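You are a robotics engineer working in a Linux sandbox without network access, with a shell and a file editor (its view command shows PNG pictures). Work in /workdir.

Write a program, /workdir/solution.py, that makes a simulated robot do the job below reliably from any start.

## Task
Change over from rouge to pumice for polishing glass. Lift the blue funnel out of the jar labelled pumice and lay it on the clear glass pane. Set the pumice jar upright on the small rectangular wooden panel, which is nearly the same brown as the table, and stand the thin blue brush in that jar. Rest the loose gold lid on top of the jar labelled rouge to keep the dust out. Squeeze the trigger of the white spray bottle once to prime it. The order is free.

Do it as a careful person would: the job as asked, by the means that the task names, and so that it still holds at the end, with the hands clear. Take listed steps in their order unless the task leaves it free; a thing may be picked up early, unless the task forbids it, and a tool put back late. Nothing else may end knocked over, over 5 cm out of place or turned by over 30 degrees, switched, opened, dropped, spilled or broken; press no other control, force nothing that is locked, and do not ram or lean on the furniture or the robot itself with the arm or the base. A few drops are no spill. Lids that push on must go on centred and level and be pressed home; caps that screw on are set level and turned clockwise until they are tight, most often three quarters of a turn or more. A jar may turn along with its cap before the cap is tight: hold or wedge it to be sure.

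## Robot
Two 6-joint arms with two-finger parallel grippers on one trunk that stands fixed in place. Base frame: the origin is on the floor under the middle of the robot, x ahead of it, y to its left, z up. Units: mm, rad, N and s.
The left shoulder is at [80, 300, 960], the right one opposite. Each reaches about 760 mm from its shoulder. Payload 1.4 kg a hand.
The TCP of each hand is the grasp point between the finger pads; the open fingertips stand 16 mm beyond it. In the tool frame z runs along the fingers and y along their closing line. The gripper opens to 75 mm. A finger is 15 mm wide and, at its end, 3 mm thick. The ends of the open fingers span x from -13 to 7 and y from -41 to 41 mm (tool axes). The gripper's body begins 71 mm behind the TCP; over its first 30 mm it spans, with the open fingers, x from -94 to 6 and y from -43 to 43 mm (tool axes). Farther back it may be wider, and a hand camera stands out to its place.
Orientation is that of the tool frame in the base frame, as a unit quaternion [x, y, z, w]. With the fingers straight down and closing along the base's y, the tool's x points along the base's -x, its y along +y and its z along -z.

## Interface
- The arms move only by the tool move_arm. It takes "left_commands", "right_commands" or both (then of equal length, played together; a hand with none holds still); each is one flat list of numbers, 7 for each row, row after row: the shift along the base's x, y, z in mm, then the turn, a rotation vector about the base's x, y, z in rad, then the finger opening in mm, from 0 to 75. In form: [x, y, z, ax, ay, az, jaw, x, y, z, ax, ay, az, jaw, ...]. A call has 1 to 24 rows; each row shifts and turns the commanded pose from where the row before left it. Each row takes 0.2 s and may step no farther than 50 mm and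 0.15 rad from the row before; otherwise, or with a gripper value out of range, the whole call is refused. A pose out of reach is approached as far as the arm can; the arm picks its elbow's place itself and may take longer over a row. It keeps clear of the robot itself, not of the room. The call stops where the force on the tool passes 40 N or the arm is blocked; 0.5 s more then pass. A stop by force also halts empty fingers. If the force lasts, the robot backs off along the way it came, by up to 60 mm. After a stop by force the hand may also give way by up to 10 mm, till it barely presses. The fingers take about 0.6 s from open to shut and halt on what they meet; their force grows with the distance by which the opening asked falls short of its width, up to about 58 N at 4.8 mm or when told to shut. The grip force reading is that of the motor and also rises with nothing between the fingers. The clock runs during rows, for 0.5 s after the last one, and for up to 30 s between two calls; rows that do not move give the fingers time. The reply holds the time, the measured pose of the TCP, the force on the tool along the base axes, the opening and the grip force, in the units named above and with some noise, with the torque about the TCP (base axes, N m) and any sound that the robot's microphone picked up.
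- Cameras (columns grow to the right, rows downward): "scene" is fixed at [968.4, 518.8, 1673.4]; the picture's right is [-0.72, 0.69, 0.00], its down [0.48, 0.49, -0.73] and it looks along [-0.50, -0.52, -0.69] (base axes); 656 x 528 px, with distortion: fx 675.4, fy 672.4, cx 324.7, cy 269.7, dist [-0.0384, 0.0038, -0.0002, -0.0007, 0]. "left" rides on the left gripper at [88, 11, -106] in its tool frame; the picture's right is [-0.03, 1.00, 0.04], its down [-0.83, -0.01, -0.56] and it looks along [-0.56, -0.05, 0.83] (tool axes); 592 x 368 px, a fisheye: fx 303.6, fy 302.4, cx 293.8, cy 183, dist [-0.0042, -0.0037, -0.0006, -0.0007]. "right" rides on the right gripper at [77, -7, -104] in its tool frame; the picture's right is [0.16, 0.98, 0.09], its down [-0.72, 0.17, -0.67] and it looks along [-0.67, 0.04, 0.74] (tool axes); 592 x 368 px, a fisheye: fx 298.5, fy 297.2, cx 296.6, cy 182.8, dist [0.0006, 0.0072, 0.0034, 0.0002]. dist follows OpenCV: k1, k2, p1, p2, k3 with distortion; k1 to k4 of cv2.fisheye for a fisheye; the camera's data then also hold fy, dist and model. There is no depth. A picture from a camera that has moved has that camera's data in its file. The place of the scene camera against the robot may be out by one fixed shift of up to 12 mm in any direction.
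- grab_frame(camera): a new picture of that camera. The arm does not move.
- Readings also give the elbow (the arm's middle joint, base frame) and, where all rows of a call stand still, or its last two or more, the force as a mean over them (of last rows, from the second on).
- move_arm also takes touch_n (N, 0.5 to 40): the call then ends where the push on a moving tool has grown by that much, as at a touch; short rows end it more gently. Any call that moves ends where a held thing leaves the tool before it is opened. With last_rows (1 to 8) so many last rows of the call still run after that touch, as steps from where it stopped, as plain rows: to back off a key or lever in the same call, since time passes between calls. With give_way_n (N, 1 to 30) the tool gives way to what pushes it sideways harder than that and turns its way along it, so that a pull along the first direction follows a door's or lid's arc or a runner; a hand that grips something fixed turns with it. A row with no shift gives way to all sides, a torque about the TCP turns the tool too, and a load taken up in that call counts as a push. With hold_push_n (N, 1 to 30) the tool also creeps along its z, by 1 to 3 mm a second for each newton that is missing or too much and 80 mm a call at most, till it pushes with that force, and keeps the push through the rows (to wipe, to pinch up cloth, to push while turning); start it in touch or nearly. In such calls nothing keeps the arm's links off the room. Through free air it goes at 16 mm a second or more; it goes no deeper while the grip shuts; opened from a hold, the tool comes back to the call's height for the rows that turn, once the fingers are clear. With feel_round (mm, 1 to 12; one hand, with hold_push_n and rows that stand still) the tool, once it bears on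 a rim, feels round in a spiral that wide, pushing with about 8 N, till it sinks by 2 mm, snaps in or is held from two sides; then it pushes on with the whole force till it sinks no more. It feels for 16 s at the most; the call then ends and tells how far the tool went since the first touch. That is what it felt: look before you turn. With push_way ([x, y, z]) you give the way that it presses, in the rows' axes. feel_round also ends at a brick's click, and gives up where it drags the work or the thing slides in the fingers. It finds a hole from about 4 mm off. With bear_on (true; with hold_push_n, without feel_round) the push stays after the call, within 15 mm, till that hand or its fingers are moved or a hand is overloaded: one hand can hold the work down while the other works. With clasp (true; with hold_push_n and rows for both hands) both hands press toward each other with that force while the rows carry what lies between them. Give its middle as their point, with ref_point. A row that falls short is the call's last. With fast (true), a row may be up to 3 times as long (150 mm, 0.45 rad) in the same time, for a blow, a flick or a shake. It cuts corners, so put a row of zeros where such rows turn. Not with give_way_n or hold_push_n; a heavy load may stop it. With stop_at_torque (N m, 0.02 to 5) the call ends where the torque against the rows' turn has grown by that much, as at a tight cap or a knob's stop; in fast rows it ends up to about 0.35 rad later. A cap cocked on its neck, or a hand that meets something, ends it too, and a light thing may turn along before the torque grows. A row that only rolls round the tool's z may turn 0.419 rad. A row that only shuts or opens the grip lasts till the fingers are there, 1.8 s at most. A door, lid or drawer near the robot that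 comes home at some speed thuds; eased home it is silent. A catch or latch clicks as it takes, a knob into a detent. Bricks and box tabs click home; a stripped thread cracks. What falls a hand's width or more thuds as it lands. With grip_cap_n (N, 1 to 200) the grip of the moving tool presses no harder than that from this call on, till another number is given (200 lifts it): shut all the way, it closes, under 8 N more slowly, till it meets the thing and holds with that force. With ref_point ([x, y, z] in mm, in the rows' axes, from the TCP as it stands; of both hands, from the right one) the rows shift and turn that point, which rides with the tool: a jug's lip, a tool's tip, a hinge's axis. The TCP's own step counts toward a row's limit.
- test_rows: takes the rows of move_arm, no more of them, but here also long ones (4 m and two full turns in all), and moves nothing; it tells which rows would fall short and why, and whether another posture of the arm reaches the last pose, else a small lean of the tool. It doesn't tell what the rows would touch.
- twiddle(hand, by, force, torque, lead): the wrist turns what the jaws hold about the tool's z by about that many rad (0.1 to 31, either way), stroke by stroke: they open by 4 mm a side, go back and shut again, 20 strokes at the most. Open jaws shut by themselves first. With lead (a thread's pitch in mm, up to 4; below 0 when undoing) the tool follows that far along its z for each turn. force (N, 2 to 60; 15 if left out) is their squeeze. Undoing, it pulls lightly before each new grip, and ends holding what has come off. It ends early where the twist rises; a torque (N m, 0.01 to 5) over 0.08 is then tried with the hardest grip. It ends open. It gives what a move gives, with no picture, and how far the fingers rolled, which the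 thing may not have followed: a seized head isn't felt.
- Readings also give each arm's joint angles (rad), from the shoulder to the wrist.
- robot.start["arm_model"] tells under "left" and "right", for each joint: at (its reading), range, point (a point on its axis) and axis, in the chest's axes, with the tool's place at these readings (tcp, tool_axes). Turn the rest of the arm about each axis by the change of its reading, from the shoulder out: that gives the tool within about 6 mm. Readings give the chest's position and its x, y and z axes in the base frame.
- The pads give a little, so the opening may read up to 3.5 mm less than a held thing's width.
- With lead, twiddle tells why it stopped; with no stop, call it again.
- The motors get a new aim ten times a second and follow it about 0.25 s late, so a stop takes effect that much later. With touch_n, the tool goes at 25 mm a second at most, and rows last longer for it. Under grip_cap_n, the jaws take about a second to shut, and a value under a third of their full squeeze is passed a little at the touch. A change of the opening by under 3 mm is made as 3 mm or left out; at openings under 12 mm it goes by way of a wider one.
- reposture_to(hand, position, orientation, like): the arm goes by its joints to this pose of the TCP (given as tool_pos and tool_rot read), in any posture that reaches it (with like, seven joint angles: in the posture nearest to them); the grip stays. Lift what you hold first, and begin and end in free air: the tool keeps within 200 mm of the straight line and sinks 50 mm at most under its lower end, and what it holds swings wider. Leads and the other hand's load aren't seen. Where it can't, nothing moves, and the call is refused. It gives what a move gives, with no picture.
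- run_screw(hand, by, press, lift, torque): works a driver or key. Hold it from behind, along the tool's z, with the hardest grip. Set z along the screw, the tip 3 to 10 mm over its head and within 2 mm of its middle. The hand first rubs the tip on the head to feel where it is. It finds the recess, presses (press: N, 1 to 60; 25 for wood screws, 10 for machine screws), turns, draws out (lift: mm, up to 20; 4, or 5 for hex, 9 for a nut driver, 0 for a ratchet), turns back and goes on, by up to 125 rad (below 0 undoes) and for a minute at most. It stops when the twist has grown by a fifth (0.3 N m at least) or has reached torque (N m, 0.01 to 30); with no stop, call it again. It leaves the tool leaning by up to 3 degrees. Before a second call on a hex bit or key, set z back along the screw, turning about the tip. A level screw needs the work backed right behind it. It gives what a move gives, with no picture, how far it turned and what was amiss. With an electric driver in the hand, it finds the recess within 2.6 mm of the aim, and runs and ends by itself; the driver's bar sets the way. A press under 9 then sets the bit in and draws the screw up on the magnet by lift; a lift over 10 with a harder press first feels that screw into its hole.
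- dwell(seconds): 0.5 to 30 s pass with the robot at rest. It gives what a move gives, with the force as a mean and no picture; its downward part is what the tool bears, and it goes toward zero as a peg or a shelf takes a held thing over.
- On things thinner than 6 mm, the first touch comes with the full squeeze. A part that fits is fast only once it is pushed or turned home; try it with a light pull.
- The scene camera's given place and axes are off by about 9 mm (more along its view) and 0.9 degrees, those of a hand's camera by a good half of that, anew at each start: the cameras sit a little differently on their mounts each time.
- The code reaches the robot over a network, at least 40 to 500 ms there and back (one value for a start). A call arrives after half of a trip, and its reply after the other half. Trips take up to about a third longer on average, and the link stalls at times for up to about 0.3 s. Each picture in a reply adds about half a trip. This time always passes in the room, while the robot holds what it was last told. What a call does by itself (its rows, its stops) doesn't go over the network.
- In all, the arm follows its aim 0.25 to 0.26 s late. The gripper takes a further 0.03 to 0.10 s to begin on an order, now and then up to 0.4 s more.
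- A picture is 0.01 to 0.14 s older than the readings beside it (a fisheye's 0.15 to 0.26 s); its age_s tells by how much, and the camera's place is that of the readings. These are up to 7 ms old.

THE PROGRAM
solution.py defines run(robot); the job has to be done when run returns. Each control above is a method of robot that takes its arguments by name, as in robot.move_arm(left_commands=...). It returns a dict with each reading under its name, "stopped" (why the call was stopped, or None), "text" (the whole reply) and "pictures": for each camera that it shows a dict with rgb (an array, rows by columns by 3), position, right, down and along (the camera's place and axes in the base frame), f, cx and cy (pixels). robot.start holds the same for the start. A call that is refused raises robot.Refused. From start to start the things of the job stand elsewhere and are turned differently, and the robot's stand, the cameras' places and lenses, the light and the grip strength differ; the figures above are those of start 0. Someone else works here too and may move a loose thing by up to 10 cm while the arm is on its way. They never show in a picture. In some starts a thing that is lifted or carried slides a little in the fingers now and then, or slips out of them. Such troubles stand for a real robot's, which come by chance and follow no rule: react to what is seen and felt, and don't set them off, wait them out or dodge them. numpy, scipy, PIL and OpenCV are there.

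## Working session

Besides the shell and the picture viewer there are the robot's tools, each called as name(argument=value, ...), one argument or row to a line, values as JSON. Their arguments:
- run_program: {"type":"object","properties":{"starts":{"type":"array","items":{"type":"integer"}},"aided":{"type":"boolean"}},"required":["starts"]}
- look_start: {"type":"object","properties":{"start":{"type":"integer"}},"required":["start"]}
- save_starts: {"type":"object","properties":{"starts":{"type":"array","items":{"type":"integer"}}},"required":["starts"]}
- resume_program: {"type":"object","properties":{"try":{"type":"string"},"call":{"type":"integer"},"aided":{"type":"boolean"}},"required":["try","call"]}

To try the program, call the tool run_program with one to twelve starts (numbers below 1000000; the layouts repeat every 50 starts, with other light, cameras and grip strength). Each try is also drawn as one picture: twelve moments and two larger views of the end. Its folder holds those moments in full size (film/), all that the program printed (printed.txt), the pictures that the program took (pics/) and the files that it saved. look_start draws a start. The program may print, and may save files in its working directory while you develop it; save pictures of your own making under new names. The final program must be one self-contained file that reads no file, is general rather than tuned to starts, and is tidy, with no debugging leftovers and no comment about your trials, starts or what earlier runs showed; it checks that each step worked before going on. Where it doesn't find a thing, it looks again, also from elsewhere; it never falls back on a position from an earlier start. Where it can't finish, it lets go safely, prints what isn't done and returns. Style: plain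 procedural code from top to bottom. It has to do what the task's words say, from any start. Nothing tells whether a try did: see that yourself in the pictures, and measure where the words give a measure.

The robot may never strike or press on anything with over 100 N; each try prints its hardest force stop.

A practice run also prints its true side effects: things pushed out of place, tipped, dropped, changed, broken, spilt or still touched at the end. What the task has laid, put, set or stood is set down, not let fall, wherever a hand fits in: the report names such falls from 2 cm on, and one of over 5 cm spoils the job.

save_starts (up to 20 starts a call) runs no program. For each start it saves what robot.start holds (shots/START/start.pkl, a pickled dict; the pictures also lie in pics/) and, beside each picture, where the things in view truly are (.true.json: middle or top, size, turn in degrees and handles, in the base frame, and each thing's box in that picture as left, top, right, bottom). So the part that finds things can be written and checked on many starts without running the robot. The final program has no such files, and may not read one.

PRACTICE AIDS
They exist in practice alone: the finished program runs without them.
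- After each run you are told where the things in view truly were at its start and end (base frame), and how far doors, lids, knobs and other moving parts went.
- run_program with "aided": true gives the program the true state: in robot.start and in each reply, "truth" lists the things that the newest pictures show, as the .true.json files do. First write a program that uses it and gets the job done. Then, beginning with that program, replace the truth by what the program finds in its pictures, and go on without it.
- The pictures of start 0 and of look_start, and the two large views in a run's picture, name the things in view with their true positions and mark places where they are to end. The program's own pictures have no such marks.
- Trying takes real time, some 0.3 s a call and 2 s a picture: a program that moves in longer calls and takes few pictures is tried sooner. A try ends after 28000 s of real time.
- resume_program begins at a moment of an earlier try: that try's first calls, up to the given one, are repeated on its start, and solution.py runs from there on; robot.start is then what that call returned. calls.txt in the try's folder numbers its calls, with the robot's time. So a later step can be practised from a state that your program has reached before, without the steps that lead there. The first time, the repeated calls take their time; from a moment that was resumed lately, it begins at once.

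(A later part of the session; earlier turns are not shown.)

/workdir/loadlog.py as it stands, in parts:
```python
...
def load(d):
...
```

```bash
cd /workdir; cat src/f_job.py; cat src/z_dev.py; cat ed.py
```

```text
# ---------------------------------------------------------------- picking and placing
# opening and width: the fingers' gap before and in the grip; force: of the grip; standoff: where the hand looks from;
# lift: how far the thing is raised; goal: what it goes on or in; seat: its height there; hover: its height over the
# seat before it is lowered; aim: how well it has to be centred there; off: how far aside, how high and how
# slanted its lower end may come to rest.

JOBS = {
    'lid': SimpleNamespace(opening=75, width=46, force=20, standoff=50, lift=45,
                           goal='rouge jar', seat=69, hover=30, aim=2.5, off=(3.5, 3, 0.12)),
    'funnel': SimpleNamespace(opening=60, width=15, force=25, standoff=55, lift=66,
                              goal='pane', seat=5, hover=16, aim=4, off=(45, 9, 0.2)),
    'pumice jar': SimpleNamespace(opening=75, width=55, force=35, standoff=80, lift=45,
                                  goal='panel', seat=10, hover=22, aim=3, off=(24, 6, 0.12)),
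    'brush': SimpleNamespace(opening=40, width=8, force=30, standoff=50, lift=50,
                             goal='pumice jar', seat=5, hover=90, aim=2, off=(40, 25, 0.6)),
}
TURNS = (0, -0.2, 0.2, -0.45, 0.45, -0.75, 0.75, -1.1, 1.1)
BRUSH_HALF = 112
LID_DEPTH = 9


def backed(tool, distance):
    return tool @ pose(-distance * UP)


def tips_at(height, tool):
    """The tool pose raised or lowered till its fingertips are at a height."""
    return pose((height - carry(tool, [(6, 0, 16), (-5, 0, 16)])[:, 2].min()) * UP) @ tool


def grips(w, hand, name):
    """Tool poses that grip a thing, each with a cost."""
    place = where(w, name)
    outward = bearing(place[:3, 3] - w.arms[hand].base)
    if name == 'brush':
        for way, pitch, tilt in product((1, -1), (0, -0.2, 0.2, 0.4), (0, -0.2, 0.2)):
            tool = tool_at(place[:3, 3], bearing(-way * place[:3, 2]), pitch) @ pose(turn=(tilt, 0, 0))
            yield 0.5 * (way < 0) + abs(pitch) + 4 * abs(tilt), tips_at(table_height(w), backed(tool, 11))
    elif name == 'lid':
        for turn, pitch in product(TURNS, (0.1, 0.25, 0.4, 0.55, 0.7, 0.85)):
            tool = tool_at(place[:3, 3] + 7 * UP, outward + turn, pitch)
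            yield 0.5 * abs(turn) + 0.5 * abs(pitch - 0.4), tips_at(place[2, 3], backed(tool, 9))
    elif name == 'funnel':
        for turn, pitch in product(TURNS, (0.8, 1, 1.15, 1.3, 1.4, 1.5, 1.6)):
            yield 0.5 * abs(turn) + 0.5 * abs(pitch - 1.15), backed(
                tool_at(carry(place, 107 * UP), outward + turn, pitch), 2)
    else:
        for turn, pitch in product(TURNS, (0.4, 0.55, 0.7, 0.85, 1, 1.1)):
            yield 0.5 * abs(turn) + 0.5 * abs(pitch - 0.7), tool_at(carry(place, 44 * UP), outward + turn, pitch)


def foot(name, place):
    """The frame at a thing's lower end, with z pointing up along it."""
    if name != 'brush':
        return place
    return place @ pose(turn=(0, np.pi * (place[2, 2] < 0), 0)) @ pose(-BRUSH_HALF * UP)


def drops(w, hand, name, hold):
    """Pairs of tool poses, over the goal and at it, for a thing that lies so in the tool's frame, each with a cost."""
    job = JOBS[name]
    seat = where(w, job.goal)[:3, 3] + job.seat * UP
    outward = bearing(seat - w.arms[hand].base)
    short = {'funnel': (0, 8, 16, 24, 32), 'pumice jar': (0, 6, 12)}.get(name, (0,))
    leans = (0.2, 0.1, 0, -0.15, -0.3) if name == 'brush' else (0, -0.07, -0.14, 0.07)
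    lean_cost = 6 if name in ('brush', 'funnel') else 25
    for turn, nearer, lean in product(TURNS, short, leans):
        ahead = pose(turn=(outward + turn) * UP)[:3, 0]
        axis = np.cos(lean) * UP + np.sin(lean) * ahead
        tool = tool_at(seat, outward + turn, 1.2)
        own_axis = foot(name, tool @ hold)[:3, 2]
        tool = pose(turn=unit(np.cross(own_axis, axis)) * np.arccos(np.clip(own_axis @ axis, -1, 1))) @ tool
        end = seat - ahead * (nearer + (name == 'brush') * 70 * np.tan(lean)) + (name == 'funnel') * 58 * abs(lean) * UP
        tool = pose(end - foot(name, tool @ hold)[:3, 3]) @ tool
        cost = 0.5 * abs(turn) + (nearer / 16) ** 2 + lean_cost * abs(lean - leans[0])
        yield cost, [pose(job.hover * axis) @ tool, tool]


def best_drop(w, hand, name, hold, trees, least=np.inf):
    best, load = None, carry(hold, SHAPES[name].cloud[::4])
    for cost, poses in sorted(drops(w, hand, name, hold), key=lambda drop: drop[0]):
        if cost < least:
            cost += awkwardness(w, hand, poses, JOBS[name].width + 20, trees, load)
        if cost < least:
            best, least = poses, cost
    return best, least


def best_grip(w, name):
    """The hand and the grip that serve best both to take a thing and to put it on its goal."""
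    job, best, least = JOBS[name], None, np.inf
    for hand in HANDS:
        here = surroundings(w, hand, (name, *FLAT))
        w.known.discard(name)
        there = surroundings(w, hand, (job.goal, *FLAT))
        w.known.add(name)
        options = [(cost + awkwardness(w, hand, [backed(tool, job.standoff), pose(job.lift * UP) @ tool, tool],
                                       job.opening, here, load_of(w, hand)), tool) for cost, tool in grips(w, hand, name)]
        for cost, tool in sorted(options, key=lambda option: option[0]):
            if cost < least:
                poses, more = best_drop(w, hand, name, np.linalg.inv(tool) @ where(w, name), there, least - cost)
                if poses:
                    best, least = (hand, tool), cost + more
    DEBUG('grip', name, best, least)
    if best is None:
        raise RuntimeError(f'no hand can take the {name} to the {job.goal}')
    return best


def riding(tool, before, now):
    """The tool pose shifted as far as the thing that it is meant for has shifted at that point."""
    return pose(carry(now @ np.linalg.inv(before), tool[:3, 3]) - tool[:3, 3]) @ tool


def close_in(w, hand, name, tool, standoff, opening):
    """Brings the open fingers round a thing, looking on the way. Gives the tool pose, or None if the thing has moved."""
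    planned = where(w, name)
    make_way_for(w, hand)
    go_near(w, hand, backed(tool, standoff), opening)
    if not still_there(w, hand, name, 12) or length(difference(planned, where(w, name))[3:]) > 0.1:
        return None
    glide(w, hand, backed(riding(tool, planned, where(w, name)), 0.6 * standoff), 2, 4)
    if not still_there(w, hand, name, 5):
        glide(w, hand, backed(tool, standoff), 8, 8)
        return None
    return riding(tool, planned, where(w, name))


def pick(w, name):
    job = JOBS[name]
    for _ in range(5):
        hand, tool = best_grip(w, name)
        tool = close_in(w, hand, name, tool, job.standoff, job.opening)
        if tool is not None:
            break
    else:
        raise RuntimeError(f'the {name} does not stay in one place')
    w.way_out[hand] = backed(tool, job.standoff)
    if name in ('lid', 'brush'):
        lower(w, hand, tool, -2 if name == 'lid' else 1)
    else:
        glide(w, hand, tool, 1.5, 2.5)
    follow(w, hand, [], 0, still=3, grip_cap_n=job.force)
    DEBUG('shut', name, w.gaps[hand])
    if abs(w.gaps[hand] - job.width) > 5:
        raise RuntimeError(f'the fingers missed the {name}')
    place, tool = where(w, name), where(w, hand)
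    hold = np.linalg.inv(tool) @ place
    hold[1, 3] -= carry(hold, np.linalg.inv(hold)[2, 3] * UP)[1]
    w.belief = believe(w.belief, name, hold, [2, 1.5, 2, 0.03, 0.03, 0.03])
    w.held[name], w.taken_at[name] = hand, tool
    w.handled.add(name)
    if name == 'funnel' and 'pumice jar' not in w.known:
        w.belief = believe(w.belief, 'pumice jar', pose([*place[:2, 3], 0]), [4, 4, 0.3, 0.003, 0.003, 0])
        w.known.add('pumice jar')
    w.way_out[hand] = pose(job.lift * UP) @ tool
    withdraw(w, hand)


def check_hold(w, name):
    if w.gaps[w.held[name]] < 0.5 * JOBS[name].width:
        raise RuntimeError(f'the {name} slipped out of the fingers')


def line_up(w, name):
    """Brings the held thing over its goal, with both in view. Gives the tool pose at which it is seated."""
    job, hand = JOBS[name], w.held[name]
    for looks in range(8):
        trees = surroundings(w, hand, (job.goal, *FLAT))
        poses = best_drop(w, hand, name, own_place(w.belief[0], name), trees)[0]
        if poses is None:
            raise RuntimeError(f'the {hand} hand does not reach the {job.goal}')
        error = difference(where(w, hand), poses[0])
        DEBUG('line up', name, error)
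        if looks and length(error[:2]) < 1.5 * job.aim + 0.2 * looks and length(error[3:]) < 0.1:
            glide(w, hand, poses[0], job.aim, 6)
            return poses
        if length(error[:2]) > 15 or length(error[3:]) > 0.1:
            higher = pose(12 * UP) @ poses[0]
            go_near(w, hand, higher if within_reach(w.arms[hand], joints_for(w, hand, higher)) else poses[0])
        else:
            glide(w, hand, poses[0], job.aim, 3)
        check_hold(w, name)
        still_there(w, hand, job.goal, enough=0.02 if name == 'lid' else -0.07)
        if name != 'lid':
            update(w, [camera for camera in ('scene', *HANDS) if camera != hand], [job.goal])
    raise RuntimeError(f'the {name} does not line up with the {job.goal}')


def let_go(w, name):
    hand, job = w.held[name], JOBS[name]
    w.belief = believe(w.belief, name, pose(-table_height(w) * UP) @ where(w, name), [2, 2, 2, 0.08, 0.08, 0])
    w.way_out[hand] = backed(pose(10 * UP) @ where(w, hand), job.standoff)
    del w.held[name]
    follow(w, hand, [], min(job.width + 25, 75), still=3)
    withdraw(w, hand)


def withdraw(w, hand):
    """Takes a hand that is close to something straight out again."""
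    if hand in w.way_out:
        glide(w, hand, w.way_out.pop(hand), 8, 5)


def ease_lid_on(w, hand, offset):
    """Sinks the lid in short steps, centring it by sight before each. Gives the height that is left to its seat."""
    heights = []
    for step in range(36):
        loosen(w, 'rouge jar', [0.3, 0.3])
        if update(w, [hand])['rouge jar'] < GONE:
            raise RuntimeError('the rouge jar is gone')
        check_hold(w, 'lid')
        error = where(w, 'rouge jar')[:3, 3] + [*offset, JOBS['lid'].seat] - where(w, 'lid')[:3, 3]
        over_rim = -error[2] - LID_DEPTH
        DEBUG('ease', error)
        if length(error[:2]) > 12:
            raise RuntimeError('the lid is not over the rouge jar')
        if over_rim < -3:
            return lower(w, hand, pose(error[2] * UP) @ where(w, hand))
        centred = length(error[:2]) < 0.5 + 0.03 * step + 0.25 * max(over_rim - 4, 0)
        heights += [over_rim] * int(centred)
        if len(heights) > 3 and heights[-4] < over_rim + 2 < 5:
            break
        nudge(w, hand, np.r_[np.clip(0.7 * error[:2], -3, 3), -2.5 * centred, 0, 0, 0], still=1)
    return -error[2]


def seat_lid(w, hand):
    """Tries to get the lid over the neck, a little aside each time. Gives the height that is left to its seat."""
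    for offset in ((0, 0), (0, 0), (-1, 0), (1, 0), (0, 1), (0, -1), (0, 0)):
        withdraw(w, hand)
        w.way_out[hand] = line_up(w, 'lid')[0]
        left = ease_lid_on(w, hand, offset)
        if left < 4:
            break
    return left


def in_place(w, name):
    """Tells whether a thing was last seen standing on or in its goal."""
    job = JOBS[name]
    if name in w.held or not {name, job.goal} <= w.known:
        return False
    base = foot(name, where(w, name))
    offset = base[:3, 3] - where(w, job.goal)[:3, 3] - job.seat * UP
    DEBUG('in place', name, offset, np.arccos(min(base[2, 2], 1)))
    return length(offset[:2]) < job.off[0] and abs(offset[2]) < job.off[1] and length(base[:2, 2]) < job.off[2]


def put(w, name):
    job, hand = JOBS[name], w.held[name]
    if name == 'lid':
        left = seat_lid(w, hand)
    else:
        w.way_out[hand], seated = line_up(w, name)
        if name == 'brush':
            glide(w, hand, advance(seated, 0.5 * difference(seated, w.way_out[hand])), 3, 8)
        left = lower(w, hand, seated, 0 if name == 'brush' else 3)
    check_hold(w, name)
    DEBUG('seated', name, left)
    if left > 12:
        raise RuntimeError(f'the {name} does not go down')
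    let_go(w, name)
    still_there(w, hand, name)
    if not in_place(w, name):
        raise RuntimeError(f'the {name} is not in its place')


def put_back(w, name):
    hand, taken = w.held[name], w.taken_at[name]
    go_near(w, hand, pose(JOBS[name].lift * UP) @ taken)
    lower(w, hand, taken)
    let_go(w, name)


# ---------------------------------------------------------------- the trigger

def trigger_grip(w):
    """The hand and the level tool pose with one finger before the trigger and the other behind the bottle's collar."""
    place, options = where(w, 'bottle'), []
    for hand in HANDS:
        trees = surroundings(w, hand, ['bottle'])
        for side, turn, pitch in product((1, -1), (0, -0.1, 0.1, -0.2, 0.2), (1.6, 1.7, 1.5, 1.4)):
            heading = bearing(place[:3, 0]) + side * np.pi / 2 + turn
            tool = backed(tool_at(carry(place, (15, 0, 201)), heading, pitch), 7)
            cost = awkwardness(w, hand, [backed(tool, 60), tool], 75, trees, load_of(w, hand))
            options.append((cost + 8 * abs(turn) + 4 * abs(pitch - 1.6), hand, tool))
    cost, hand, tool = min(options, key=lambda option: option[0])
    DEBUG('grip', 'bottle', (hand, tool), cost)
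    if cost == np.inf:
        raise RuntimeError('no hand reaches the trigger')
    return hand, tool


def prime(w):
    for _ in range(5):
        hand, tool = trigger_grip(w)
        tool = close_in(w, hand, 'bottle', tool, 60, 75)
        if tool is not None:
            break
    else:
        raise RuntimeError('the bottle does not stay in one place')
    w.way_out[hand] = backed(tool, 60)
    glide(w, hand, backed(tool, 26), 1.5, 1.5)
    glide(w, hand, backed(tool, 10), 1.5, 1.5)
    glide(w, hand, tool, 1.2, 1.5)
    DEBUG('picture', hand)
    follow(w, hand, [], 0, still=6, grip_cap_n=45)
    DEBUG('shut', 'bottle', w.gaps[hand])
    DEBUG('picture', hand)
    w.primed = 41 < w.gaps[hand] < 55.5
    follow(w, hand, [], 75, still=4)
    DEBUG('picture', hand)
    withdraw(w, hand)
    loosen(w, 'bottle', [4, 4, 0, 0, 0, 0.08])
    update(w, [hand], ['bottle'])
    if not w.primed:
        raise RuntimeError('the trigger did not go home')


# ---------------------------------------------------------------- the job

STEPS = {'lid': 'rest the lid on the rouge jar', 'bottle': 'squeeze the trigger', 'funnel': 'lay the funnel on the pane',
         'pumice jar': 'set the pumice jar on the panel', 'brush': 'stand the brush in the pumice jar'}


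def recover(w):
    """After a failed step: notes what has been lost, and gets the hands out from between the things."""
    for name, hand in list(w.held.items()):
        follow(w, hand, [], still=2)
        if w.gaps[hand] < 0.5 * JOBS[name].width:
            w.belief = believe(w.belief, name, pose([*where(w, name)[:2, 3], 0]) @ LOOSE_RESTS[name][0], [0] * 6)
            w.way_out[hand] = backed(pose(30 * UP) @ where(w, hand), 60)
            w.lost.add(name)
            del w.held[name]
    for hand in list(w.way_out):
        if hand not in w.held.values():
            follow(w, hand, [], 75, still=3)
        withdraw(w, hand)


def attempt(w, step, *arguments):
    """Runs a step, and gets clear if it fails. Tells whether it worked."""
    try:
        step(w, *arguments)
        return True
    except (RuntimeError, w.robot.Refused) as trouble:
        print(trouble)
        DEBUG('trouble', trouble)
    if step is not recover:
        attempt(w, recover)
    return False


def find_again(w, name):
    for hand in HANDS:
        park(w, hand)
    search(w, name)
    w.lost.discard(name)


def is_done(w, name):
    return w.primed if name == 'bottle' else name not in w.lost and in_place(w, name)


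def is_ready(w, name):
    """The jar can't be taken under the funnel, and the brush goes in once the jar is on the panel."""
    if name == 'pumice jar':
        return name in w.known and length(difference(where(w, name), where(w, 'funnel'))[:2]) > 50
    return name != 'brush' or is_done(w, 'pumice jar')


def do(w, name):
    for thing in (name, JOBS[name].goal) if name in JOBS else (name,):
        if thing not in w.known - w.lost:
            find_again(w, thing)
    if name == 'bottle':
        prime(w)
    elif not in_place(w, name):
        if name not in w.held:
            pick(w, name)
        put(w, name)


def review(w):
    """Takes the hands away and looks whether all that was set down is still in its place."""
    for hand in HANDS:
        park(w, hand)
    for name, support in update(w, ['scene', *HANDS]).items():
        if name in w.handled and support < GONE:
            w.lost.add(name)


def wake(robot):
    start, chest = robot.start, np.array(robot.start['chest position'])
    w = SimpleNamespace(robot=robot, belief=first_belief(chest), joints={}, gaps={}, known=set(), held={}, handled=set(),
                        lost=set(), taken_at={}, way_out={}, primed=False, pictures_taken=0,
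                        plays={hand: hand + ' play' for hand in HANDS}, openings=dict.fromkeys(HANDS, 75),
                        arms={hand: read_arm(start['arm_model'][hand], chest) for hand in HANDS},
                        aims={hand: read_tool(start, hand) for hand in HANDS},
                        mounts={camera: given_camera(data) for camera, data in start['pictures'].items()})
    for hand in HANDS:
        w.mounts[hand] = np.linalg.inv(w.aims[hand]) @ w.mounts[hand]
    note_readings(w, start)
    DEBUG('wake', w)
    return w


def run(robot):
    w = wake(robot)
    attempt(w, survey)
    for _ in range(3):
        for name in STEPS:
            for _ in range(3):
                if set(w.held) <= {name} and is_ready(w, name) and not is_done(w, name):
                    attempt(w, do, name)
            if name in w.held:
                attempt(w, put_back, name)
        attempt(w, review)
        if all(is_done(w, name) for name in STEPS):
            return
    for name in STEPS:
        if not is_done(w, name):
            print('Not done:', STEPS[name])




# ---- development wrapper
import pickle as _pk, time as _time, traceback as _tb
_D = SimpleNamespace(w=None, log=[], lines=[], truth={}, upd=[], hook=None, replay=False, snaps={}, seen={}, t0=_time.process_time())
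_TN = {'funnel': 'funnel', 'rouge jar': 'jar of rouge', 'pumice jar': 'jar of pumice', 'lid': 'lid', 'brush': 'art brush', 'pane': 'spare glass pane', 'panel': 'spare floor panel', 'bottle': 'spray bottle'}
def _f(v):
    if isinstance(v, np.ndarray): return '[' + ' '.join(('%.1f' if abs(x) >= 1 else '%.2f') % x for x in v.ravel()) + ']'
    if isinstance(v, (float, np.floating)): return '%.2f' % v
    return str(v)
def _say(*a):
    if _D.upd: _D.lines.append('      saw ' + ', '.join(_D.upd)); _D.upd.clear()
    if a: _D.lines.append('%3d ' % (len(_D.log) - 1) + ' '.join(_f(x) for x in a))
def DEBUG(kind, *a):
    w = _D.w
    if _D.hook: _D.hook(kind, *a)
    if kind == 'wake': _D.w = a[0]
    elif kind in ('cand', 'travel'):
        if kind == 'travel' and a[1] > 4000: _say(kind, *a)
    elif kind == 'picture': w.robot.grab_frame(camera=a[0], extra=True)
    elif kind == 'update':
        n, s, moved, wanted = a
        if n in wanted or n in w.held: _D.upd.append('%s %.2f %s%s' % (n.upper(), s, _f(own_place(w.belief[0], n)[:3, 3]), ' MOVED %.2f' % moved if moved else ''))
        elif s < -0.03 or moved: _D.upd.append('%s %.2f%s' % (n, s, ' MOVED %.2f %s' % (moved, _f(where(w, n)[:3, 3])) if moved else ''))
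    elif kind == 'updated':
        for p in a[0]:
            _D.snaps[p.index] = dict(x=w.belief[0].copy(), known=set(w.known), held=dict(w.held), joints=p.joints, plays=p.plays, gaps=p.gaps, handled=set(w.handled))
            if p.camera in HANDS and len(a[0]) == 1: _D.upd.append('play ' + _f(np.round(w.belief[0][ENTRIES[p.plays[p.camera]]] * [1e3, 1, 1, 1, 1e3, 1e3, 1e3], 1)).replace('0 ', ' '))
    elif kind == 'ease':
        t = {t['name']: t for t in _D.log[-1][2].get('truth', [])}; u = ' '.join(x for x in _D.upd if not x.startswith('LID')); _D.upd.clear()
        _say('ease', a[0], 'tilt %.1f' % np.degrees(length(where(w, 'lid')[:2, 2])), *(['true', (np.array(t['jar of rouge']['centre']) - t['lid']['centre'] + [0, 0, 38]).astype(int).tolist(), t['lid']['tilt']] if {'lid', 'jar of rouge'} <= set(t) else []), u)
    elif kind == 'in place':
        if _D.seen.get(a[0]) != _f(np.round(a[1] / 3)) and length(a[1]) < 70: _say(kind, *a)
        _D.seen[a[0]] = _f(np.round(a[1] / 3))
    elif kind == 'found': _say(kind, *a, own_place(w.belief[0], a[0])[:3, 3])
    elif kind == 'grip': _say(kind, a[0], a[2], *([a[1][0], joints_for(w, *a[1])] if a[1] else []))
    else: _say(kind, *a)
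class _Rec:
    def __init__(s, robot): s.r = robot; s.start = robot.start; s.Refused = robot.Refused; _D.log.append(('start', {}, robot.start))
    def __getattr__(s, n):
        def call(**k):
            _say()
            extra = k.pop('extra', False)
            r = getattr(s.r, n)(**k, **({'extra': extra} if _D.replay and n == 'grab_frame' else {})); _D.log.append((n, dict(k, extra=extra), r)); return r
        return call
_run = run
_take = take_picture
def take_picture(w, camera, reply=None):
    p = _take(w, camera, reply); p.index = 0 if reply else len(_D.log) - 1
    return p
def run(robot):
    _D.log.clear(); _D.lines.clear()
    try: _run(_Rec(robot))
    except Exception: _say(_tb.format_exc()); print(_tb.format_exc()[-400:])
    finally:
        _say('end cpu', _time.process_time() - _D.t0)
        if not _D.replay:
            with open('dbg.log.json', 'w') as f: f.write('\n'.join(_D.lines) + '\n')
            with open('dbg.txt', 'w') as f: f.write('\n'.join(_D.lines) + '\n')
            slim = [(n, k, dict(r, pictures={c: dict(p, rgb=None) for c, p in r.get('pictures', {}).items()})) for n, k, r in _D.log]
            with open('log.pkl', 'wb') as f: _pk.dump(slim, f)
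            with open('snaps.pkl', 'wb') as f: _pk.dump(_D.snaps, f)
def sub(f,*pairs):
    f='/workdir/src/'+f; s=open(f).read()
    for a,b in zip(pairs[::2],pairs[1::2]):
        assert s.count(a)==1,(s.count(a),a)
        s=s.replace(a,b)
    open(f,'w').write(s)
def fn(f,name,new):
    import re
    f='/workdir/src/'+f; s=open(f).read()
    m=re.search(r'^def %s\(.*?(?=^\S|\Z)'%name,s,re.S|re.M); assert m,name
    open(f,'w').write(s[:m.start()]+(new.strip('\n')+'\n\n\n' if new else '')+s[m.end():])
```

```bash
cd /workdir; ls; ls runs* tries* 2>/dev/null | head -80; cat ov.py raw.py tr.py tt.py loadlog.py
```

```text
armerr.py
armerr2.py
bl.py
bl2.py
build.sh
cam.py
data.py
dead.py
dead2.py
dev.py
dev009.py
ed.py
ex1.py
ex2.py
ex3.py
ex4.py
ex_common.py
fitfinger.py
fitshape.py
geoms.pkl
kin.py
loadlog.py
mont.py
mounts.pkl
ov.py
pics
poses.pkl
raw.py
replay.py
runs
shape.pkl
shots
solution.py
src
start0
sv.sh
t3.py
t4.py
tr.py
truebelief.pkl
tt.py
tv.py
tv2.py
v
vis0.py
runs:
002_start0
003_start0
004_start1
004_start13
004_start2
004_start3
004_start4
004_start5
004_start6
004_start9
005_start2
006_start2
007_start2
007_start4
008_start0
008_start1
008_start3
008_start5
008_start54
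008_start6
009_start0
009_start1
009_start3
009_start6
010_start6
011_start6
012_start0
012_start3
012_start6
012_start7
# python3 ov.py run_dir calls [scale [crop]] : overlays of the belief after each of those pictures -> v/a.png
import sys,pickle,numpy as np,cv2
from types import SimpleNamespace as NS
from mont import mont
from loadlog import load
d=sys.argv[1]; sc=float(sys.argv[3]) if len(sys.argv)>3 else 1; crop=len(sys.argv)>4
M={}; exec(open(d+'/solution.py').read(),M); L=load(d); S=pickle.load(open(d+'/snaps.pkl','rb')); w=M['wake'](NS(start=L[0][2])); ims=[]
for i in map(int,sys.argv[2].split(',')):
    r=L[i][2]; c=list(r['pictures'])[0]; p=M['take_picture'](w,c,r)
    im=cv2.resize(r['pictures'][c]['rgb'][...,::-1],None,fx=sc,fy=sc,interpolation=cv2.INTER_CUBIC)
    if i in S:
        s=S[i]; x=s['x']; w.belief=(x.copy(),w.belief[1]); w.known,w.held=s['known'],s['held']; p.joints,p.plays,p.gaps=s['joints'],s['plays'],s['gaps']
        for n in list(w.known):
            l=M['outline'](p,M['SHAPES'][n].edges,M['seen_from'](w,x,p,n),M['hidden_part'](w,x,p,n))
            for a in l.pixels[::1 if sc>1.4 else 2]: cv2.circle(im,((a+.5)*sc*8-4).astype(int),4,(0,255,0),-1,cv2.LINE_AA,3)
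    if c!='scene':
        im=im[::-1,::-1].copy()
        if crop: im=im[int(110*sc):,int(150*sc):int(440*sc)].copy()
    cv2.putText(im,str(i),(4,18),0,.6,(0,255,255),2); ims.append(im)
mont(ims,'v/a.png',max(1,min(len(ims),int(1900//ims[0].shape[1]))))
# python3 raw.py run_dir [calls [scale]] : lists picture calls / montage of raw pictures -> v/a.png
import sys,pickle,cv2
from mont import mont
from loadlog import load; L=load(sys.argv[1])
if len(sys.argv)<3: print(' '.join('%d%s'%(i,k['camera'][0]) for i,(n,k,r) in enumerate(L) if n=='grab_frame')); sys.exit()
ims=[]; sc=float(sys.argv[3]) if len(sys.argv)>3 else 1
for i in map(int,sys.argv[2].split(',')):
    c,p=list(L[i][2]['pictures'].items())[0]; im=p['rgb'][...,::-1]; im=(im if c=='scene' else im[::-1,::-1]).copy(); cv2.putText(im,str(i),(4,18),0,.6,(0,255,255),2); ims.append(im)
mont(ims,'v/a.png',min(len(ims),max(1,int(3/sc))),sc)
import sys,pickle,numpy as np
np.set_printoptions(precision=3,suppress=True,linewidth=220)
L=pickle.load(open(sys.argv[1]+'/log.pkl','rb')); a,b=map(int,sys.argv[2:4]); h=sys.argv[4]; names=sys.argv[5:]
for i in range(a,min(b+1,len(L))):
    n,k,r=L[i]; s='%d %s %.1f '%(i,n[:4],r.get('clock',-1))
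    if h+'_commands' in k:
        c=np.array(k[h+'_commands']).reshape(-1,7); s+='%d rows %s '%(len(c),np.round(c[:,:3].sum(0),1))
    if h+'_tool_pos' in r: s+='pos %s F %s gap %.1f q %s'%(r[h+'_tool_pos'],r[h+'_contact_force'],r[h+'_finger_gap'],np.array(r[h+'_joint angles'])[[0,1,3,4,5,6]])
    for c,p in r.get('pictures',{}).items(): s+=' %s age %.2f at %s'%(c,p.get('age_s',-1),np.round(p['position'],1))
    for t in r.get('truth',[]) if n!='move_arm' else []:
        if any(x==t['name'] for x in names): s+=' %s %s %s'%(t['name'],t.get('centre'),(t.get('yaw'),t.get('tilt')))
    if r.get('stopped'): s+=' STOP '+r['stopped']
    print(s)
# truth changes of named things over a run
import sys,pickle
L=pickle.load(open(sys.argv[1]+'/log.pkl','rb'))
for n in sys.argv[2:]:
    last=None; out=[]
    for i,(_,k,r) in enumerate(L):
        for t in r.get('truth',[]):
            if t['name']==n and r.get('pictures'):
                v=(*map(int,t['centre']),t.get('yaw'),t.get('tilt'))
                if v!=last: out.append('%d:%s'%(i,v))
                last=v
    print(n,' '.join(out))
import pickle,glob,cv2
def load(d):
    L=pickle.load(open(d+'/log.pkl','rb'))
    fs={c:sorted(glob.glob(d+'/pics/*_%s.png'%c),key=lambda f:int(f.split('/')[-1].split('_')[0])) for c in ('scene','left','right')}
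    for e in L:
        for c,p in e[-1].get('pictures',{}).items():
            f=fs[c].pop(0) if fs[c] else None
            if p['rgb'] is None and f: p['rgb']=cv2.imread(f)[...,::-1].copy()
    return L
```

View /workdir/start0/pics/000_scene.png

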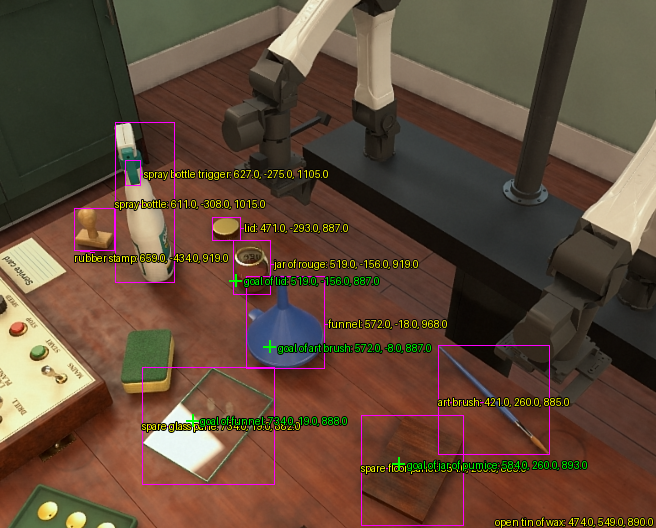

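```bash
cd /workdir; sed 's/,\? play \[[^]]*\]//' runs/012_start0/dbg.txt | cut -c1-190; python3 - <<'E'
import json,glob
N={'funnel':'fun','jar of rouge':'rouge','jar of pumice':'pum','lid':'lid','art brush':'brush','spare glass pane':'pane','spare floor panel':'panel','spray bottle':'bot'}
for s in range(20):
    T={}
    for f in glob.glob('shots/%d/**/*.true.json'%s,recursive=True):
        d=json.load(open(f))
        for t in (d if isinstance(d,list) else d.get('things',d)): T[t['name']]=t
    print(s,' '.join('%s(%d,%d%s)'%(v,*T[k]['centre'][:2],',%d'%T[k]['yaw'] if v in('brush','bot') else '') for k,v in N.items() if k in T and 'centre' in T[k]))
E
```

```text
 17 found rouge jar 1.97 [515.5 -154.8 -0.04]
 17 found lid 2.69 [467.6 -291.9 0.09]
 17 found brush 2.78 [418.6 261.1 4.6]
 17 found pane 0.96 [732.5 20.1 -0.05]
 17 found panel 2.15 [582.6 261.0 -0.21]
 17 grip lid 0.08 right [0.02 0.31 1.6 0.74 -0.02 0.03]
      saw LID 0.45 [468.6 -291.5 0.15]
      saw LID 0.45 [468.9 -291.2 0.15]
 28 lower [9.5 10.3 10.3 6.1 4.9 1.9]
 29 shut lid 46.60
 31 line up lid [49.2 137.1 53.9 -0.00 -0.00 0.29]
      saw LID 0.36 [6.9 0.00 19.5], ROUGE JAR 0.42 [516.3 -154.9 -0.05]
 33 line up lid [0.38 5.1 -12.7 -0.01 0.03 0.01]
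      saw LID 0.36 [6.7 0.05 19.9], ROUGE JAR 0.41 [516.1 -155.0 -0.05]
 35 line up lid [-1.7 0.06 0.05 -0.00 -0.00 -0.00]
 36 ease [-1.7 -0.04 -29.9] tilt 0.3 true [0, 0, -29] 1
 38 ease [-2.0 -0.23 -28.3] tilt 0.3 true [-1, 0, -27] 1
 40 ease [0.39 0.01 -21.9] tilt 0.8 true [1, 0, -21] 1
 42 ease [-0.16 -0.23 -20.5] tilt 0.8 true [1, 0, -20] 1
 44 ease [-0.76 -0.45 -19.1] tilt 0.7 true [0, 0, -18] 1
 46 ease [-0.24 -0.23 -14.1] tilt 0.9 true [1, 0, -13] 1
 48 ease [-0.07 -0.21 -11.3] tilt 0.9 true [1, 0, -10] 2
 50 ease [-0.36 -0.31 -7.8] tilt 0.7 true [1, 0, -7] 1
 52 ease [-0.45 -0.37 -5.8] tilt 0.8 true [1, 0, -5] 1
 56 lower [5.8 2.4 0.95 0.81 0.77]
 56 seated lid 0.77
      saw LID 0.46 [516.2 -154.8 69.9]
 60 in place lid [0.57 0.24 0.97] 0.02
 60 grip bottle 0.00 right [0.19 0.37 1.6 -0.33 -0.66 0.02]
      saw BOTTLE 0.19 [608.5 -309.6 -0.07]
      saw BOTTLE 0.18 [609.3 -309.9 -0.08]
 72 shut bottle 51.70
      saw BOTTLE 0.20 [609.8 -308.8 -0.08]
 78 grip funnel 0.58 left [-0.55 0.46 1.5 -0.24 0.03 0.01]
      saw FUNNEL 0.15 [570.1 -7.0 25.1]
      saw FUNNEL 0.20 [570.0 -6.5 25.1]
 88 shut funnel 15.70
 90 line up funnel [154.7 27.1 -68.1 0.01 -0.00 0.14]
      saw FUNNEL 0.15 [108.0 -0.88 19.6], PANE 0.00 [732.4 20.0 -0.03]
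      saw FUNNEL 0.32 [106.3 -0.97 19.9], PANE 0.22 [732.5 20.2 -0.04]
 94 line up funnel [3.4 -0.17 -16.1 0.02 -0.01 0.00]
103 lower [12.7 11.2 9.2 6.1 2.5 2.1 2.0 1.6]
103 seated funnel 1.61
      saw FUNNEL 0.23 [729.6 20.9 5.3]
107 in place funnel [-3.2 0.26 0.37] 0.02
107 grip pumice jar 0.14 left [-0.55 0.74 0.99 0.56 0.03 0.00]
      saw PUMICE JAR 0.35 [572.7 -9.5 0.00]
      saw PUMICE JAR 0.29 [573.1 -10.0 -0.00]
114 shut pumice jar 55.00
118 line up pumice jar [7.2 272.8 -15.1 0.00 0.01 0.47]
      saw PUMICE JAR 0.17 [33.1 -0.77 29.3], PANEL 0.06 [582.8 262.0 -0.07]
      saw PUMICE JAR 0.13 [34.4 -0.61 27.8], PANEL 0.27 [583.0 262.2 -0.07]
122 line up pumice jar [3.2 7.5 -22.4 -0.00 0.03 0.00]
      saw PUMICE JAR 0.19 [34.2 -0.69 28.0], PANEL 0.18 [582.1 261.7 -0.05]
      saw PUMICE JAR 0.12 [34.8 -0.63 27.8], PANEL 0.24 [582.5 261.9 -0.06]
127 line up pumice jar [0.58 0.24 -0.53 0.00 0.03 0.00]
137 lower [10.2 8.9 8.3 6.7 4.3 1.1 0.05 0.16 -0.33]
137 seated pumice jar -0.33
      saw PUMICE JAR 0.29 [586.0 261.2 8.8]
140 in place pumice jar [3.6 -0.85 -1.2] 0.03
140 grip brush 0.00 left [-0.24 0.40 1.4 1.3 0.03 1.5]
      saw BRUSH 0.39 [419.4 261.6 4.7]
      saw BRUSH 0.38 [419.6 261.7 4.7]
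153 lower [11.9 9.8 6.1 4.1 2.6 1.1 1.1 0.92]
154 shut brush 7.20
156 line up brush [182.2 -3.0 147.0 -1.2 -0.94 1.4]
      saw BRUSH 0.16 [-1.9 0.16 12.1], PUMICE JAR 0.00 [584.2 261.4 9.3]
      saw BRUSH 0.31 [-0.61 0.28 11.1], PUMICE JAR 0.30 [583.8 261.6 9.5]
160 line up brush [0.70 1.9 -15.9 -0.01 0.02 0.00]
170 lower [11.1 8.6 5.7 3.2 1.1 0.79 0.81 0.93]
170 seated brush 0.93
      saw BRUSH -0.02 [593.0 260.6 125.4]
      saw rouge jar -0.06, BRUSH -0.10 [609.0 262.4 114.0] MOVED 0.20
175 in place brush [-24.4 -3.1 -1.2] 0.46
175 in place pumice jar [0.98 0.26 -0.20] 0.02
180 in place funnel [-3.7 1.7 -0.04] 0.01
180 end cpu 102.94
0 fun(572,-18) rouge(519,-156) pum(572,-8) lid(471,-293) brush(421,260,80) pane(734,19) panel(584,260) bot(611,-308,-116)
1 fun(544,49) rouge(463,-90) pum(545,59) lid(402,-210) brush(420,175,-104) pane(698,145) panel(521,193) bot(566,-205,-59)
2 fun(586,75) rouge(554,-46) pum(586,85) lid(463,-184) brush(453,329,104) pane(788,102) panel(670,275) bot(587,-226,-107)
3 fun(605,251) rouge(462,172) pum(606,261) lid(450,-6) brush(588,417,171) pane(830,272) panel(675,513) bot(538,-19,-71)
4 fun(598,61) rouge(461,-91) pum(599,71) lid(457,-206) brush(503,171,3) pane(794,70) panel(719,251) bot(608,-247,-141)
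5 fun(505,41) rouge(403,-114) pum(505,51) lid(408,-251) brush(387,251,70) pane(703,137) panel(512,323) bot(568,-193,-64)
6 fun(591,-4) rouge(579,-148) pum(592,6) lid(441,-270) brush(506,77,73) pane(744,-45) panel(644,185) bot(629,-314,-142)
7 fun(562,111) rouge(421,67) pum(561,120) lid(472,-185) brush(478,377,-133) pane(730,119) panel(561,281) bot(625,-212,-71)
8 fun(548,57) rouge(457,-110) pum(548,67) lid(416,-213) brush(410,255,-84) pane(755,66) panel(623,357) bot(528,-246,-101)
9 fun(541,29) rouge(438,-148) pum(542,39) lid(414,-228) brush(432,172,83) pane(726,51) panel(610,229) bot(498,-228,-118)
10 fun(555,47) rouge(487,-110) pum(556,57) lid(391,-203) brush(479,256,-104) pane(758,144) panel(557,211) bot(519,-226,-38)
11 fun(553,56) rouge(450,-70) pum(552,66) lid(463,-214) brush(420,198,-92) pane(733,71) panel(589,226) bot(603,-248,-91)
12 fun(606,151) rouge(522,2) pum(605,161) lid(524,-138) brush(463,245,109) pane(817,203) panel(640,373) bot(614,-80,-68)
13 fun(573,2) rouge(458,-27) pum(573,12) lid(466,-265) brush(435,143,-104) pane(759,146) panel(626,269) bot(615,-322,-64)
14 fun(544,103) rouge(456,-71) pum(543,113) lid(449,-177) brush(459,375,-89) pane(773,151) panel(584,289) bot(609,-138,-68)
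15 fun(552,135) rouge(392,59) pum(552,145) lid(428,-131) brush(489,248,10) pane(741,166) panel(547,427) bot(518,-109,-37)
16 fun(585,8) rouge(462,-54) pum(585,18) lid(486,-255) brush(448,288,-72) pane(783,95) panel(584,273) bot(638,-234,-42)
17 fun(601,86) rouge(431,-45) pum(602,95) lid(472,-176) brush(499,209,-6) pane(762,199) panel(597,410) bot(632,-144,-112)
18 fun(578,77) rouge(435,-59) pum(578,87) lid(467,-193) brush(462,313,82) pane(752,211) panel(570,269) bot(618,-146,-92)
19 fun(547,58) rouge(487,-120) pum(547,68) lid(433,-202) brush(466,80,87) pane(709,87) panel(602,242) bot(618,-192,-46)
```

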